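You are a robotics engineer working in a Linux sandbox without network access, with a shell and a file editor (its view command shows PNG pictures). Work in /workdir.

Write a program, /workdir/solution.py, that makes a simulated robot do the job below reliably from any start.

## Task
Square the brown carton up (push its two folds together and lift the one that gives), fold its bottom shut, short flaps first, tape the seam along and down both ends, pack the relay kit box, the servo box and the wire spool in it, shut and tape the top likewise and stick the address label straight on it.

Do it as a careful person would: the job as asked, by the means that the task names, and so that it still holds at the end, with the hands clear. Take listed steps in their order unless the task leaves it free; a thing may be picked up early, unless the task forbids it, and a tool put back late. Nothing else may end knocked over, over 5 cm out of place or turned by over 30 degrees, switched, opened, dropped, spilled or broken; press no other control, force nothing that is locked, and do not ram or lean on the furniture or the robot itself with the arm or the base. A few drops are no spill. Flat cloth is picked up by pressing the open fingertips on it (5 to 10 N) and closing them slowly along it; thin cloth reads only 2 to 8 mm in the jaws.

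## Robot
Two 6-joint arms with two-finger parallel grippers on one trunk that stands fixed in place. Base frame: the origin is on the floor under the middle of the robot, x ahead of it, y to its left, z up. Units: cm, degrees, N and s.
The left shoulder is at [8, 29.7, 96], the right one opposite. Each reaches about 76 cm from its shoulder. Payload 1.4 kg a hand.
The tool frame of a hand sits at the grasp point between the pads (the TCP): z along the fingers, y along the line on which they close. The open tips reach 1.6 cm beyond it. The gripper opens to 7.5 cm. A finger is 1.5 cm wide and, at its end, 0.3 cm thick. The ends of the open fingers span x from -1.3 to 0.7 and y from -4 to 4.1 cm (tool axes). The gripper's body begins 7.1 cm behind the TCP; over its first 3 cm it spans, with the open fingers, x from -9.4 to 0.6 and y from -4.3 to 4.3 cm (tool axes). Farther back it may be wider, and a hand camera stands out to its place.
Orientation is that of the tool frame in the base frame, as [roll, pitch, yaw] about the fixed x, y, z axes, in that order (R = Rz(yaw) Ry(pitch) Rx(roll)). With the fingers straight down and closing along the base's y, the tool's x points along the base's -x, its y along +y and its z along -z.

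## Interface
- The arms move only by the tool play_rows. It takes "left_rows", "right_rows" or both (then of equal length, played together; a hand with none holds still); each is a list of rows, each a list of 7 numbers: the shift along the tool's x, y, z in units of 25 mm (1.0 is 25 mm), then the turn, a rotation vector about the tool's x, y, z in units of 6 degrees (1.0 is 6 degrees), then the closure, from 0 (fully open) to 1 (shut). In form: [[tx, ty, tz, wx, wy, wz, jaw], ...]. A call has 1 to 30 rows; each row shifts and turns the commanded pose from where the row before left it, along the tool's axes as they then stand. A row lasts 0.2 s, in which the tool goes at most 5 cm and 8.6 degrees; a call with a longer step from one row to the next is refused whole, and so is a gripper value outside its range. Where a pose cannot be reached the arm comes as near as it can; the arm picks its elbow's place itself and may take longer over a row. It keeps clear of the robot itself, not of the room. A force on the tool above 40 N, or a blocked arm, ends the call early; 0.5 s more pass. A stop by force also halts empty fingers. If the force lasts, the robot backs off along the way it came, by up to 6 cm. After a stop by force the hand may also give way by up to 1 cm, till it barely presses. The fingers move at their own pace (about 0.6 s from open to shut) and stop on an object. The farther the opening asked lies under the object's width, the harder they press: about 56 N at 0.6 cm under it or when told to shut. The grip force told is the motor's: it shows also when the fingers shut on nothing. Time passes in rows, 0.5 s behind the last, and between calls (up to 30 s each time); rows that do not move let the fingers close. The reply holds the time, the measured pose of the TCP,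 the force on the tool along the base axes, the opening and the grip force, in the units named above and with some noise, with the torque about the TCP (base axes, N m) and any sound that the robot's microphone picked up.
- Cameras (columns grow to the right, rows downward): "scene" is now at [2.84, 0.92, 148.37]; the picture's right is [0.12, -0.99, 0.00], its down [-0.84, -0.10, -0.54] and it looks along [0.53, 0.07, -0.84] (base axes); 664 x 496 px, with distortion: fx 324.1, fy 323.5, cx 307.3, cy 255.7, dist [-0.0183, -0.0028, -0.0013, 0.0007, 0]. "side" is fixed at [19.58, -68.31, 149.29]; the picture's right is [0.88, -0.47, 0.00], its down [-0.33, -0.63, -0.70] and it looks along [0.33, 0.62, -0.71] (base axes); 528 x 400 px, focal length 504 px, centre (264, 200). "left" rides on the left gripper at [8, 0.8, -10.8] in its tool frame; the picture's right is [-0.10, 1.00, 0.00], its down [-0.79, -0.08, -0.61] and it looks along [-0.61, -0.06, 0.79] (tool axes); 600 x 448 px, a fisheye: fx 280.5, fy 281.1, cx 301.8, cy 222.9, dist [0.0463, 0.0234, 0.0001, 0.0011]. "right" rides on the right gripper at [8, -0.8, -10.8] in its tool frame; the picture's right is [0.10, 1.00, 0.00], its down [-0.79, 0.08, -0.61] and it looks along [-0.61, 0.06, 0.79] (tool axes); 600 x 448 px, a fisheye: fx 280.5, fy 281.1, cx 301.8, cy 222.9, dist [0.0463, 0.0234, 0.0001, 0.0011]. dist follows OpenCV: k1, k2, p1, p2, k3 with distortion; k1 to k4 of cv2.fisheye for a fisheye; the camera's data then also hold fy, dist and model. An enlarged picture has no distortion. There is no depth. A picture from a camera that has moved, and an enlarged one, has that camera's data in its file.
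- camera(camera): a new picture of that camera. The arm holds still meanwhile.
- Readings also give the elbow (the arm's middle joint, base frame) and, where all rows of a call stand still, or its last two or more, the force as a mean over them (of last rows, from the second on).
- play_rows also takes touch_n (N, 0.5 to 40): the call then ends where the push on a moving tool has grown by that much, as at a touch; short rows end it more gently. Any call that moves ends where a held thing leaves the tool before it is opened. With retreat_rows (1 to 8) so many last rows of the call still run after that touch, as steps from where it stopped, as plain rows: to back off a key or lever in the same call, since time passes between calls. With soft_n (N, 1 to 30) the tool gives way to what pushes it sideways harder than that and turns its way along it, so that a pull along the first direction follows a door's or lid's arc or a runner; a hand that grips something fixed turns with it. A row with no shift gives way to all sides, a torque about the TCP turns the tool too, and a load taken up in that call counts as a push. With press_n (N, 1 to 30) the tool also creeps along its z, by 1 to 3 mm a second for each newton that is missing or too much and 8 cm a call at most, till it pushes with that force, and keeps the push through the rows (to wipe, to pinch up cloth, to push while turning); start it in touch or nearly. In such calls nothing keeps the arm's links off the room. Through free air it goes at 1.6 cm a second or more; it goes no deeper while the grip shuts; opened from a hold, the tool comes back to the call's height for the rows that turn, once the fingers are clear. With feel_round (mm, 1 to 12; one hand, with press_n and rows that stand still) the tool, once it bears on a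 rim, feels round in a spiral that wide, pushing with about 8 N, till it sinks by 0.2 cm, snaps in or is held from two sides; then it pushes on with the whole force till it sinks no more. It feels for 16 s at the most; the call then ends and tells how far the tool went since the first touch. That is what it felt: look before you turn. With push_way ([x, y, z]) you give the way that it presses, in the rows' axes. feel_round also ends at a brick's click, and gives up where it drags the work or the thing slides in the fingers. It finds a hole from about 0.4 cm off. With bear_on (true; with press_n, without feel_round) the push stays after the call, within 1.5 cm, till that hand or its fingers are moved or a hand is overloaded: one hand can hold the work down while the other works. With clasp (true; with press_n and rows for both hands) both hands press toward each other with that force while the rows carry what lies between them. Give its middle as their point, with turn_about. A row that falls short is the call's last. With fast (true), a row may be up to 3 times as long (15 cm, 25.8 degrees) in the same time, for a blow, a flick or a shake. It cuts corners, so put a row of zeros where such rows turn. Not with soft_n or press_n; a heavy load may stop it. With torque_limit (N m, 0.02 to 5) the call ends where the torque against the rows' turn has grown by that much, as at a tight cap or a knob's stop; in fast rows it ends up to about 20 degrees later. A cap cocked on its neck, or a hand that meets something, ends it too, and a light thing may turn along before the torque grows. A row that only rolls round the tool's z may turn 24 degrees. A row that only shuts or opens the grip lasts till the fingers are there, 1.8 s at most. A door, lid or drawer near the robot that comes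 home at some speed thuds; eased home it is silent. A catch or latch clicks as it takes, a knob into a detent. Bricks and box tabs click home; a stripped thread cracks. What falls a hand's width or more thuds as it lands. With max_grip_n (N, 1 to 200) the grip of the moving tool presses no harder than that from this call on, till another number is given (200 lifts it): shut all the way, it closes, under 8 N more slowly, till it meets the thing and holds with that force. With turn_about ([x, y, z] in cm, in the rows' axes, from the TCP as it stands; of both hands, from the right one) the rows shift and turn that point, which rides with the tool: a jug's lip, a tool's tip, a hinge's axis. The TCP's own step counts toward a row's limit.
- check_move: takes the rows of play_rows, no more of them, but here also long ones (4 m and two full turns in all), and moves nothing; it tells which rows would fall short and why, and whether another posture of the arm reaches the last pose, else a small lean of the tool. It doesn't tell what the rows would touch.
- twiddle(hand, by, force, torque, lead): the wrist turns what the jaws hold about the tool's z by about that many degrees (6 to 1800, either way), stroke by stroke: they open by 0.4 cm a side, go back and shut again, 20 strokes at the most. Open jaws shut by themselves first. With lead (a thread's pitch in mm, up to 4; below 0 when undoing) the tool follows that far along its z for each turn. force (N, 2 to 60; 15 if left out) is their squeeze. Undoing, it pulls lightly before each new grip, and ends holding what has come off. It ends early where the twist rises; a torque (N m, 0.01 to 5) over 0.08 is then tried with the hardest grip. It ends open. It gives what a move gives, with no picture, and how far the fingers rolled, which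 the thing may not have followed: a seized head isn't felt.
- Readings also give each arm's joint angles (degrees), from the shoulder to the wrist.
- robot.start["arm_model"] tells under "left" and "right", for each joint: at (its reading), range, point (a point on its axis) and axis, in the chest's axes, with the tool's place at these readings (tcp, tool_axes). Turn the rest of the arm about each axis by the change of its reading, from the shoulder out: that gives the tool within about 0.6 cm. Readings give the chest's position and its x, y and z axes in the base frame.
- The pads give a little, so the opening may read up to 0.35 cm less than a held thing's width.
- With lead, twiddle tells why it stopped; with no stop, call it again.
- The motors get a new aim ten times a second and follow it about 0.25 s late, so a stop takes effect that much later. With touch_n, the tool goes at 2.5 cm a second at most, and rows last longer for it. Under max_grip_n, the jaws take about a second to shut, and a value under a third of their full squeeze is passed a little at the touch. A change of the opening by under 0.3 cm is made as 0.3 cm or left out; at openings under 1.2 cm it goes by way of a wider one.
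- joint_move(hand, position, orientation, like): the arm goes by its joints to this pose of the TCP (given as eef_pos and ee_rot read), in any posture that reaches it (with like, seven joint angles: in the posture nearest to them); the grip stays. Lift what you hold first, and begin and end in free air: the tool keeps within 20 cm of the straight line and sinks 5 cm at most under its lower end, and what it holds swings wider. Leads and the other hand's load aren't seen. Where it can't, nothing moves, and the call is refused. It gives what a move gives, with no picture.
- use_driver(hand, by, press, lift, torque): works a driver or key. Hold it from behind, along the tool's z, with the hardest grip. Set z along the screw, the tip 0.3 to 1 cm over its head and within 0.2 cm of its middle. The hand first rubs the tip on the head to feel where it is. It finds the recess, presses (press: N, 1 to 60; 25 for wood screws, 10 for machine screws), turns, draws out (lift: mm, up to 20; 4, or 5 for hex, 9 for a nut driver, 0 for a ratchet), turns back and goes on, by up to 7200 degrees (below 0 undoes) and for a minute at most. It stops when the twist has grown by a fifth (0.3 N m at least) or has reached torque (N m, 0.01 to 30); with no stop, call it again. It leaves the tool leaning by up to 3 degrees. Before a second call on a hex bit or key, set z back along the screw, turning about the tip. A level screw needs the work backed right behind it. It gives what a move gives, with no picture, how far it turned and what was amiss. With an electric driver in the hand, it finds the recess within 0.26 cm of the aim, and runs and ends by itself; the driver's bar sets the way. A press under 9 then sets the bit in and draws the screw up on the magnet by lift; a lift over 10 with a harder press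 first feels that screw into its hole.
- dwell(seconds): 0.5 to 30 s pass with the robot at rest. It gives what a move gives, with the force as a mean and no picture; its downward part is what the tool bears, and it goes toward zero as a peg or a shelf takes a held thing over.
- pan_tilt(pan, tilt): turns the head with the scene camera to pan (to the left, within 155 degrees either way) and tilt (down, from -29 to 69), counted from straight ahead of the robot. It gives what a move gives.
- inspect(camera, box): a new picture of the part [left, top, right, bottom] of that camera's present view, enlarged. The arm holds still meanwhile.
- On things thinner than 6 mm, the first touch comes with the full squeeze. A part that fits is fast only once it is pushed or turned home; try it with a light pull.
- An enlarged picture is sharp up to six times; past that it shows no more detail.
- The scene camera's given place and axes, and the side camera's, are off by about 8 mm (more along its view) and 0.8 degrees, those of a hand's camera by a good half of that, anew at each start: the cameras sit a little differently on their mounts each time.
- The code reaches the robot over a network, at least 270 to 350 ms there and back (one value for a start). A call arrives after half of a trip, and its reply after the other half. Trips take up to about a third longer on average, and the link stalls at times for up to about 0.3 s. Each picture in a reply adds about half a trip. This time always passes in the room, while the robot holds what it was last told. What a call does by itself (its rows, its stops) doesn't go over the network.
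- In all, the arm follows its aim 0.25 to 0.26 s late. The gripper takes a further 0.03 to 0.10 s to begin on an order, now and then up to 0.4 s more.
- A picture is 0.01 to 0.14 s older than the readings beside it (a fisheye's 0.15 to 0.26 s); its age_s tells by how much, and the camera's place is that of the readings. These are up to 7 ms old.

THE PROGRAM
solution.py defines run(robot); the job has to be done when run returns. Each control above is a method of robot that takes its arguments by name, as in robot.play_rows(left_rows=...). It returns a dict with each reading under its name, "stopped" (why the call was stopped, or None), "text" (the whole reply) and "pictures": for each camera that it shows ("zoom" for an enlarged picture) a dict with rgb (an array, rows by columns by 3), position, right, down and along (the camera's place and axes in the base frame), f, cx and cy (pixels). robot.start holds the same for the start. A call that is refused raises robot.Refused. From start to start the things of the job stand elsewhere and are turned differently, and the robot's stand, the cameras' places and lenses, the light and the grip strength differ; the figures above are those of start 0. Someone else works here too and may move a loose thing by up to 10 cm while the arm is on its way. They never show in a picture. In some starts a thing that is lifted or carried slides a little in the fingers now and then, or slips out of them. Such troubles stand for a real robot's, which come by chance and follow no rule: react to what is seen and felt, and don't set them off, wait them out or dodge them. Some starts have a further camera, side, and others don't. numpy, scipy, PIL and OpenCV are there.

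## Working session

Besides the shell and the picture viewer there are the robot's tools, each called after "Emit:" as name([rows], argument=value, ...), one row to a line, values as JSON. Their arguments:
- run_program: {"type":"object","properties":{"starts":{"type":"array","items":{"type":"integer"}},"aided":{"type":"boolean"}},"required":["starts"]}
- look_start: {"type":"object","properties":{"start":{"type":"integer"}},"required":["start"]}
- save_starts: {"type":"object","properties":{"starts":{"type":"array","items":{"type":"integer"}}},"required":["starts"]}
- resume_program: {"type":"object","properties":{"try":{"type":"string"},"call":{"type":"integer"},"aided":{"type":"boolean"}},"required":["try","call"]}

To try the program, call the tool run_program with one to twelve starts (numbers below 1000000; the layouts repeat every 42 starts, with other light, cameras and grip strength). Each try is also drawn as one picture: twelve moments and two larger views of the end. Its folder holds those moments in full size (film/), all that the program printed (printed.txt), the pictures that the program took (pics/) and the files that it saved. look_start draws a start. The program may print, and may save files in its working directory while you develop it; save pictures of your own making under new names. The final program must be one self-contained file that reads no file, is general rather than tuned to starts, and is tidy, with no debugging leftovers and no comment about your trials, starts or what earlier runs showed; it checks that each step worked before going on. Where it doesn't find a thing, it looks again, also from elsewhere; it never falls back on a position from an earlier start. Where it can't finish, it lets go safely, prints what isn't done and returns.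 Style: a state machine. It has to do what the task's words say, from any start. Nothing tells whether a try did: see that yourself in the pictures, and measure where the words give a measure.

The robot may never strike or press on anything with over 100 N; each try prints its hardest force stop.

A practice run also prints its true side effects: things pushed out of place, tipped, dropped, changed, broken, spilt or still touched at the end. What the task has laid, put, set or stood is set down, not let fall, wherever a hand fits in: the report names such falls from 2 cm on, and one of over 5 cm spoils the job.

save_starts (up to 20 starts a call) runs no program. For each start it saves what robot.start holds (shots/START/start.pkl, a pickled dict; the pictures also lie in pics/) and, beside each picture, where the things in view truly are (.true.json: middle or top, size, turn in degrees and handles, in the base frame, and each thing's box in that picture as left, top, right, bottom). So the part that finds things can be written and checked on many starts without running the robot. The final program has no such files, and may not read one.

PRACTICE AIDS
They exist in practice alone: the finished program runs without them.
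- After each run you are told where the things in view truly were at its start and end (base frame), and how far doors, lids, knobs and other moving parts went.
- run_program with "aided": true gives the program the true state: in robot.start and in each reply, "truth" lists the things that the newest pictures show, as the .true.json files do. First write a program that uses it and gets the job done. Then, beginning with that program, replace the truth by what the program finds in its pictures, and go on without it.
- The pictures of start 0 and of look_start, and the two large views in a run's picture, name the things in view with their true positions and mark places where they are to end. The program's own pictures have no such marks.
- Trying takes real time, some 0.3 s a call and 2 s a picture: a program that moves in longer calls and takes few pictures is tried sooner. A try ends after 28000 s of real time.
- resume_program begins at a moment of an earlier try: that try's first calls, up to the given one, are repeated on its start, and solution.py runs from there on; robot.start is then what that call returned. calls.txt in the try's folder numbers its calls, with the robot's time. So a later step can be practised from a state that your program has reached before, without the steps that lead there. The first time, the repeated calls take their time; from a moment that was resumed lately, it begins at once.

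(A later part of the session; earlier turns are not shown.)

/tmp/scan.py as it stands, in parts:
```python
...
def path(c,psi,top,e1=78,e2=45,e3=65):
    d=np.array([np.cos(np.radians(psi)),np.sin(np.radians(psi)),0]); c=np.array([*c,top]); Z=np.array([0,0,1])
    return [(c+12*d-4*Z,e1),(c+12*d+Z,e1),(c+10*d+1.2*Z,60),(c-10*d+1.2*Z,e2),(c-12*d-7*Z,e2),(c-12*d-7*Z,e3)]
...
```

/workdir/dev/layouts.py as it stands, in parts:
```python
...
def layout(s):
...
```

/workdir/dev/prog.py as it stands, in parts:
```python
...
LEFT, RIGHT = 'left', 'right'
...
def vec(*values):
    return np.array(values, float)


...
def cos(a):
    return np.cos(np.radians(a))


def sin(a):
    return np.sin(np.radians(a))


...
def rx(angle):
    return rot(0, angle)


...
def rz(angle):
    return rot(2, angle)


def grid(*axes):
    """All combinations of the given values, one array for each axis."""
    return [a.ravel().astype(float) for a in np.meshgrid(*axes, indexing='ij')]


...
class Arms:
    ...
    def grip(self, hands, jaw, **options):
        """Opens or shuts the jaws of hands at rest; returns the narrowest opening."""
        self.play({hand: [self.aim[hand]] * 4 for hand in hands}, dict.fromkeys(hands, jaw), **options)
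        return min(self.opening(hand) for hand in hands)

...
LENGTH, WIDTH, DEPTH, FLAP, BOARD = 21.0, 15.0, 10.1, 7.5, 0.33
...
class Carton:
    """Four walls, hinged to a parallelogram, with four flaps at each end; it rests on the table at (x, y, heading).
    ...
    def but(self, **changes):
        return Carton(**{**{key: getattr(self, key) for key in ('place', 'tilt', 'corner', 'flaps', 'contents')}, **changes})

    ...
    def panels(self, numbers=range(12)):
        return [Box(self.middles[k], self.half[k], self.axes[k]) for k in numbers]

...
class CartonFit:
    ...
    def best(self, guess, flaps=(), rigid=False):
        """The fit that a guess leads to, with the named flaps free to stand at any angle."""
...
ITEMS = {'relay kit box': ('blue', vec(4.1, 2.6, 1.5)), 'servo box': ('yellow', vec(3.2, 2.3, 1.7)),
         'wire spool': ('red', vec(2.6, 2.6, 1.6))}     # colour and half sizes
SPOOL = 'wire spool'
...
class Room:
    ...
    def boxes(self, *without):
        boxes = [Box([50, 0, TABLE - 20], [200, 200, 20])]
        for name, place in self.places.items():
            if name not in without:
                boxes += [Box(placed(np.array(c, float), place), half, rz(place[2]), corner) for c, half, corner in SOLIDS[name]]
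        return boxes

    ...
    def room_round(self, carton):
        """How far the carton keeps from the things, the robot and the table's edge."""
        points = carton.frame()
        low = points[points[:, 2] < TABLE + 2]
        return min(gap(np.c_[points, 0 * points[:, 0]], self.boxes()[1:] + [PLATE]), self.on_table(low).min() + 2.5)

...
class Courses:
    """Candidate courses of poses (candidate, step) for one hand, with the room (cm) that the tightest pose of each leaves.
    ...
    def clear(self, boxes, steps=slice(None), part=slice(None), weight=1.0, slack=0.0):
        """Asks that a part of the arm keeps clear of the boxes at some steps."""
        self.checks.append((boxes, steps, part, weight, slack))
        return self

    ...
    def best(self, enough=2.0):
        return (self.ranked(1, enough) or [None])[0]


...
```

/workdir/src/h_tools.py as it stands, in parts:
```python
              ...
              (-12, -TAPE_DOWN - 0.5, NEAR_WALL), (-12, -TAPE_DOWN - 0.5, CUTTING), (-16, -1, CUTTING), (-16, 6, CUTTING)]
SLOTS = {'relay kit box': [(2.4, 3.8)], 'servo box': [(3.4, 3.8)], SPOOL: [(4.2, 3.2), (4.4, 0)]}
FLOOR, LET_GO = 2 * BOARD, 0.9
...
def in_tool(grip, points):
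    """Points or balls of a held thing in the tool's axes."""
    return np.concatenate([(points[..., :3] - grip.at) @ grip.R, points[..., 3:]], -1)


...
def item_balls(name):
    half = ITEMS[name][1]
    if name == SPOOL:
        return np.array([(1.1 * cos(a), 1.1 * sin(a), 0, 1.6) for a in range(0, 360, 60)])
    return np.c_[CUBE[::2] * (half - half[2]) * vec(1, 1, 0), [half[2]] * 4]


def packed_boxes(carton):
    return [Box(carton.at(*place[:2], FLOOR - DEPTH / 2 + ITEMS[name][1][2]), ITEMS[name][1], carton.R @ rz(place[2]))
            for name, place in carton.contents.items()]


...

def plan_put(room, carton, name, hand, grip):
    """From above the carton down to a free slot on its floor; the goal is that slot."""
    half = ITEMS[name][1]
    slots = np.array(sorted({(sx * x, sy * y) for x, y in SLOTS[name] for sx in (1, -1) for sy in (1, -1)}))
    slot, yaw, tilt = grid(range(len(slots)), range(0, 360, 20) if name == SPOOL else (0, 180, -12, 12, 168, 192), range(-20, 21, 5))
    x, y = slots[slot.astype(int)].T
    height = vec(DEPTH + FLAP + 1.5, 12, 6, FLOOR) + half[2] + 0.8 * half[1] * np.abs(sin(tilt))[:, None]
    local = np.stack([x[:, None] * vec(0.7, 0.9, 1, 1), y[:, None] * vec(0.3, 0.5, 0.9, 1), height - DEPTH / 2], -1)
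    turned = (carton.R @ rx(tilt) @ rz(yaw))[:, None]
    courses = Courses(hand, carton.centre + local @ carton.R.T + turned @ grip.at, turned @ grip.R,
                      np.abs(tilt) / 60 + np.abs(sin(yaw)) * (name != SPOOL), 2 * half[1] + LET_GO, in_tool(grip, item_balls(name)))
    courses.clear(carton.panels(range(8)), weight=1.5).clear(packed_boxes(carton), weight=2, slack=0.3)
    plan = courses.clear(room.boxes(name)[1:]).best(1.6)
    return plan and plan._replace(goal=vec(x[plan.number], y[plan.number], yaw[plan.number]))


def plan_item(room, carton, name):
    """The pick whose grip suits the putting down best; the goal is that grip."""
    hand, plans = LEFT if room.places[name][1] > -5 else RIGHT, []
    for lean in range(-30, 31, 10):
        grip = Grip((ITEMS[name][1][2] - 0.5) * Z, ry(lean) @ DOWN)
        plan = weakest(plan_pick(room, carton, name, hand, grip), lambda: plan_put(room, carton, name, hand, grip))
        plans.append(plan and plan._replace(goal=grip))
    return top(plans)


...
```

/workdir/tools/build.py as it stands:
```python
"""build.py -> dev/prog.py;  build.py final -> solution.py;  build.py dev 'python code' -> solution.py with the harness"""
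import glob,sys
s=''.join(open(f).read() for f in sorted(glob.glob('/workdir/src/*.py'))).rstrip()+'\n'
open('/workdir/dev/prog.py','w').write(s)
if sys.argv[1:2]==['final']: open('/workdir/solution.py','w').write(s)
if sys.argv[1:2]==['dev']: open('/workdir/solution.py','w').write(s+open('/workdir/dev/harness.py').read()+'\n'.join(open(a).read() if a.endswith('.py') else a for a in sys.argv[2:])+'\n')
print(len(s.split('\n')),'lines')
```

View /workdir/view/m.png

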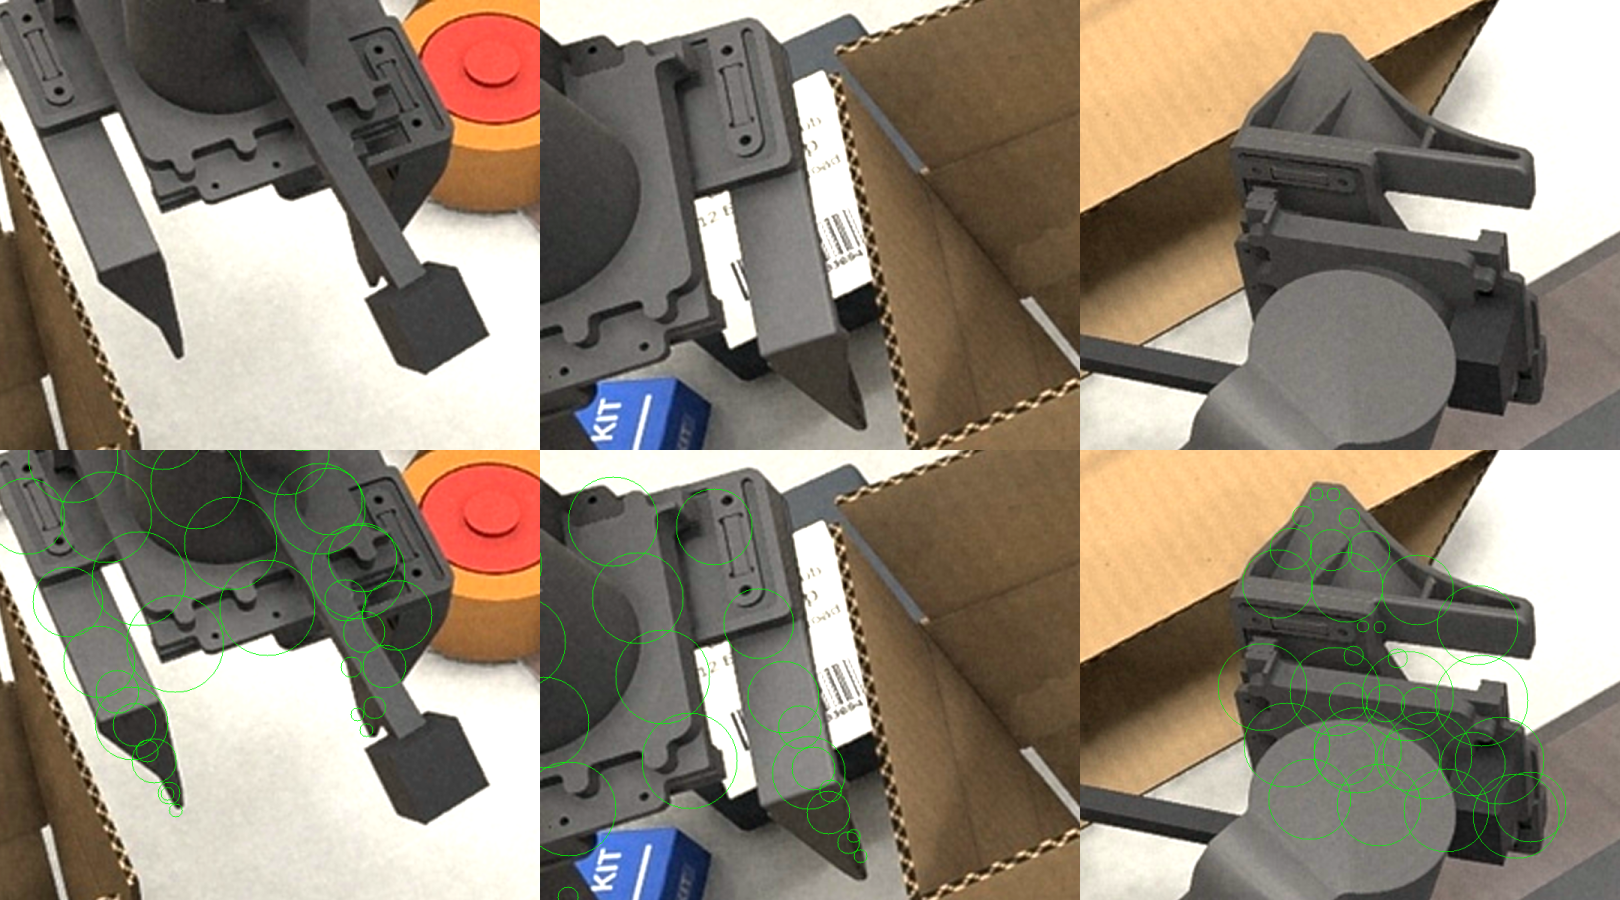

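```bash
cd /workdir; python3 - <<'E'
f='src/h_tools.py'; s=open(f).read()
s=s.replace("SLOTS = {'relay kit box': [(2.4, 3.8)], 'servo box': [(3.4, 3.8)], SPOOL: [(4.2, 3.2), (4.4, 0)]}","SLOTS = {'relay kit box': (2.3, 3.7), 'servo box': (3.2, 2.7), SPOOL: (4.0, 1.7)}")
a=s.index("def plan_put("); b=s.index("def plan_item(")
s=s[:a]+'''def plan_put(room, carton, name, hand, grip):
    """From above the carton down to a free slot on its floor, tilting to keep off the wall; the goal is that slot."""
    half = ITEMS[name][1]
    x, y, yaw, entry, tilt = grid((1, -1), (1, -1), (0, 180), (-20, -10, 0, 10, 20), range(-5, 26, 5))
    tilt = entry[:, None] * vec(1, 0.6, 0, 0) + (y * tilt)[:, None] * vec(0, 0.4, 0.9, 1)
    x, y = x * SLOTS[name][0], y * SLOTS[name][1]
    height = vec(DEPTH + FLAP + 1.5, 12, 6, FLOOR) + half[2] * cos(tilt) + half[1] * np.abs(sin(tilt))
    local = np.stack([x[:, None] * vec(0.7, 0.9, 1, 1), y[:, None] * vec(0, 0, 0.8, 1) + sin(tilt) * vec(3, 5, 0, 0),
                      height - DEPTH / 2], -1)
    turned = carton.R @ rx(tilt) @ rz(yaw)[:, None]
    courses = Courses(hand, carton.centre + local @ carton.R.T + turned @ grip.at, turned @ grip.R,
                      np.abs(tilt).sum(-1) / 300, 2 * half[1] + LET_GO, in_tool(grip, item_balls(name)))
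    courses.clear(carton.panels(range(8)), slice(2), weight=1.2).clear(carton.panels(range(8)), slice(2, 4), slack=0.7)
    plan = courses.clear(packed_boxes(carton), weight=2, slack=0.4).clear(room.boxes(name)[1:]).best(1.5)
    return plan and plan._replace(goal=vec(x[plan.number], y[plan.number], 0))


'''+s[b:]
open(f,'w').write(s)
E
python3 tools/build.py; cat > dev/t_pack.py <<'E'
import sys,time; sys.path[:0]=['/workdir/dev']
from layouts import *
r,flat=layout(11)
up=Carton(vec(46,-14,-43),flaps=[0,0,0,0,90,90,90,90])
for pl in ((38,-6,-92),(38,0,-120),(34,-2,-120),(36,2,-135),(42,4,-135),(40,8,-110),(40,-4,-135),(36,-4,-150),(34,0,-90),(34,0,-60)):
    c=up.but(place=vec(*pl)); print(pl,round(r.room_round(c),1),end=': '); t=time.time()
    for n in ITEMS:
        p=plan_item(r,c,n)
        if not p: print(n[:5],None,end=' | '); continue
        q=plan_put(r,c,n,LEFT,p.goal); c=c.but(contents={**c.contents,n:q.goal})
        P=q.poses[LEFT]; print(n[:5],round(p.score,1),q.goal[:2],'lean',round(np.degrees(np.arcsin(-p.goal.R[0,2]))),'tilt',[round(np.degrees(np.arcsin(R[:,2]@c.R[:,1]))) for _,R in P[::3]],end=' | ')
    print('%.1fs'%(time.time()-t))
E
python3 dev/t_pack.py
```

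```text
2007 lines
(38, -6, -92) 6.2: relay 0.2 [2.3 3.7] lean -10 tilt [20, 20] | servo 0.1 [-3.2 -2.7] lean -10 tilt [10, -5] | wire  None | 0.2s
(38, 0, -120) 3.0: relay 0.2 [2.3 3.7] lean -10 tilt [0, 20] | servo None | wire  0.5 [-4.  -1.7] lean -20 tilt [9, 0] | 0.4s
(34, -2, -120) -1.0: relay 0.2 [2.3 3.7] lean -10 tilt [0, 20] | servo 0.2 [-3.2 -2.7] lean -10 tilt [0, -5] | wire  None | 0.5s
(36, 2, -135) 0.1: relay 0.2 [2.3 3.7] lean -10 tilt [0, 20] | servo None | wire  0.6 [-4.  -1.7] lean -20 tilt [0, 0] | 0.4s
(42, 4, -135) 0.1: relay 0.2 [2.3 3.7] lean -10 tilt [10, 20] | servo 0.1 [ 3.2 -2.7] lean -10 tilt [0, -5] | wire  0.6 [-4.  -1.7] lean -20 tilt [0, 0] | 0.4s
(40, 8, -110) 1.3: relay 0.2 [2.3 3.7] lean -10 tilt [0, 20] | servo None | wire  0.3 [-4.  -1.7] lean 0 tilt [0, 0] | 0.3s
(40, -4, -135) 4.1: relay 0.2 [-2.3  3.7] lean -10 tilt [10, 20] | servo 0.1 [ 3.2 -2.7] lean -10 tilt [10, -5] | wire  None | 0.3s
(36, -4, -150) -0.1: relay 0.2 [2.3 3.7] lean -10 tilt [10, 20] | servo 0.1 [ 3.2 -2.7] lean -10 tilt [10, -5] | wire  0.5 [-4.  -1.7] lean -20 tilt [0, 0] | 0.4s
(34, 0, -90) 3.2: relay 0.2 [2.3 3.7] lean -10 tilt [0, 20] | servo 0.1 [-3.2 -2.7] lean 0 tilt [0, -5] | wire  None | 0.3s
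(34, 0, -60) -1.0: relay 0.2 [ 2.3 -3.7] lean -10 tilt [0, -20] | servo None | wire  0.3 [-4.   1.7] lean 0 tilt [0, 0] | 0.3s
```

```bash
cd /workdir; sed -i 's/^up=.*/up=Carton(vec(46,-14,-43),flaps=eval(sys.argv[1])+[90]*4)/' dev/t_pack.py; python3 dev/t_pack.py "[0,-40,0,-40]"; python3 dev/t_pack.py "[-30,-45,-30,-45]"
```

```text
(38, -6, -92) 6.2: relay 0.2 [-2.3  3.7] lean -20 tilt [0, 14] | servo 0.5 [-3.2 -2.7] lean 0 tilt [20, -5] | wire  1.0 [ 4.  -1.7] lean -20 tilt [9, -5] | 0.2s
(38, 0, -120) 3.0: relay 0.2 [-2.3  3.7] lean -20 tilt [0, 14] | servo None | wire  0.8 [ 4.  -1.7] lean -20 tilt [0, -5] | 0.3s
(34, -2, -120) -1.0: relay 0.2 [-2.3  3.7] lean -20 tilt [0, 14] | servo None | wire  1.0 [ 4.  -1.7] lean -20 tilt [0, -5] | 0.4s
(36, 2, -135) 0.1: relay 0.2 [2.3 3.7] lean -20 tilt [0, 14] | servo None | wire  0.7 [-4.  -1.7] lean -20 tilt [0, 0] | 0.4s
(42, 4, -135) 0.1: relay 0.2 [-2.3  3.7] lean -10 tilt [10, 20] | servo 0.1 [-3.2 -2.7] lean -10 tilt [0, -5] | wire  0.7 [ 4.  -1.7] lean -20 tilt [9, 0] | 0.3s
(40, 8, -110) 1.3: relay None | servo None | wire  None | 0.1s
(40, -4, -135) 4.1: relay 0.2 [2.3 3.7] lean -10 tilt [10, 20] | servo 0.1 [-3.2 -2.7] lean 0 tilt [10, -5] | wire  None | 0.3s
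(36, -4, -150) -0.1: relay 0.2 [2.3 3.7] lean -20 tilt [0, 14] | servo 0.2 [ 3.2 -2.7] lean 0 tilt [10, -5] | wire  0.7 [-4.  -1.7] lean -20 tilt [9, 0] | 0.5s
(34, 0, -90) 3.2: relay 0.2 [-2.3 -3.7] lean -20 tilt [0, -14] | servo None | wire  1.0 [4.  1.7] lean -20 tilt [0, 5] | 0.3s
(34, 0, -60) -1.0: relay 0.2 [-2.3  3.7] lean -20 tilt [0, 14] | servo None | wire  1.0 [ 4.  -1.7] lean -20 tilt [0, -5] | 0.3s
(38, -6, -92) 6.2: relay 0.2 [2.3 3.7] lean -10 tilt [20, 20] | servo 0.9 [-3.2 -2.7] lean 0 tilt [20, -10] | wire  None | 0.2s
(38, 0, -120) 3.0: relay 0.2 [-2.3  3.7] lean -10 tilt [10, 20] | servo None | wire  1.2 [ 4.  -1.7] lean 10 tilt [0, -5] | 0.3s
(34, -2, -120) -1.0: relay 0.2 [2.3 3.7] lean -10 tilt [0, 20] | servo None | wire  1.2 [-4.  -1.7] lean 10 tilt [10, -5] | 0.4s
(36, 2, -135) 0.1: relay 0.2 [2.3 3.7] lean -10 tilt [0, 20] | servo None | wire  1.2 [-4.  -1.7] lean 10 tilt [0, -5] | 0.4s
(42, 4, -135) 0.1: relay None | servo None | wire  1.4 [-4.   1.7] lean 20 tilt [0, 9] | 0.2s
(40, 8, -110) 1.3: relay None | servo None | wire  0.1 [4.  1.7] lean 20 tilt [0, 9] | 0.1s
(40, -4, -135) 4.1: relay 0.2 [2.3 3.7] lean -10 tilt [10, 20] | servo 1.0 [-3.2 -2.7] lean 10 tilt [10, -10] | wire  None | 0.4s
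(36, -4, -150) -0.1: relay 0.2 [-2.3  3.7] lean -10 tilt [10, 20] | servo 1.0 [ 3.2 -2.7] lean 10 tilt [10, -10] | wire  None | 0.5s
(34, 0, -90) 3.2: relay 0.2 [ 2.3 -3.7] lean -10 tilt [0, -20] | servo None | wire  1.1 [-4.   1.7] lean 10 tilt [20, 5] | 0.3s
(34, 0, -60) -1.0: relay 0.2 [2.3 3.7] lean -10 tilt [0, 20] | servo None | wire  1.0 [-4.  -1.7] lean 0 tilt [10, -10] | 0.3s
```

```bash
cd /workdir; wc -l src/*.py dev/*.py
```

```text
   128 src/a_geom.py
   109 src/b_arm.py
   177 src/c_motion.py
   155 src/d_shot.py
    81 src/e_carton.py
   118 src/e_fit.py
   113 src/e_things.py
    39 src/f_calibrate.py
   104 src/g_room.py
   204 src/h_plans.py
   182 src/h_tools.py
    36 src/i_eyes.py
   247 src/j_worker.py
   315 src/k_job.py
    41 dev/coll.py
    69 dev/d.py
    99 dev/ex.py
    94 dev/harness.py
     9 dev/lay.py
    21 dev/layouts.py
   138 dev/lib0.py
   154 dev/lib1.py
    23 dev/looks.py
    33 dev/mock.py
    42 dev/mock2.py
    14 dev/mock_extra.py
  2006 dev/prog.py
    23 dev/scan_clasp.py
    24 dev/scan_over.py
    48 dev/surv.py
    12 dev/t_body.py
    28 dev/t_cal.py
    13 dev/t_fit.py
    12 dev/t_pack.py
    13 dev/t_plan1.py
    13 dev/t_plan2.py
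    12 dev/t_plan3.py
    21 dev/t_static.py
    26 dev/t_tips.py
  4996 total
```

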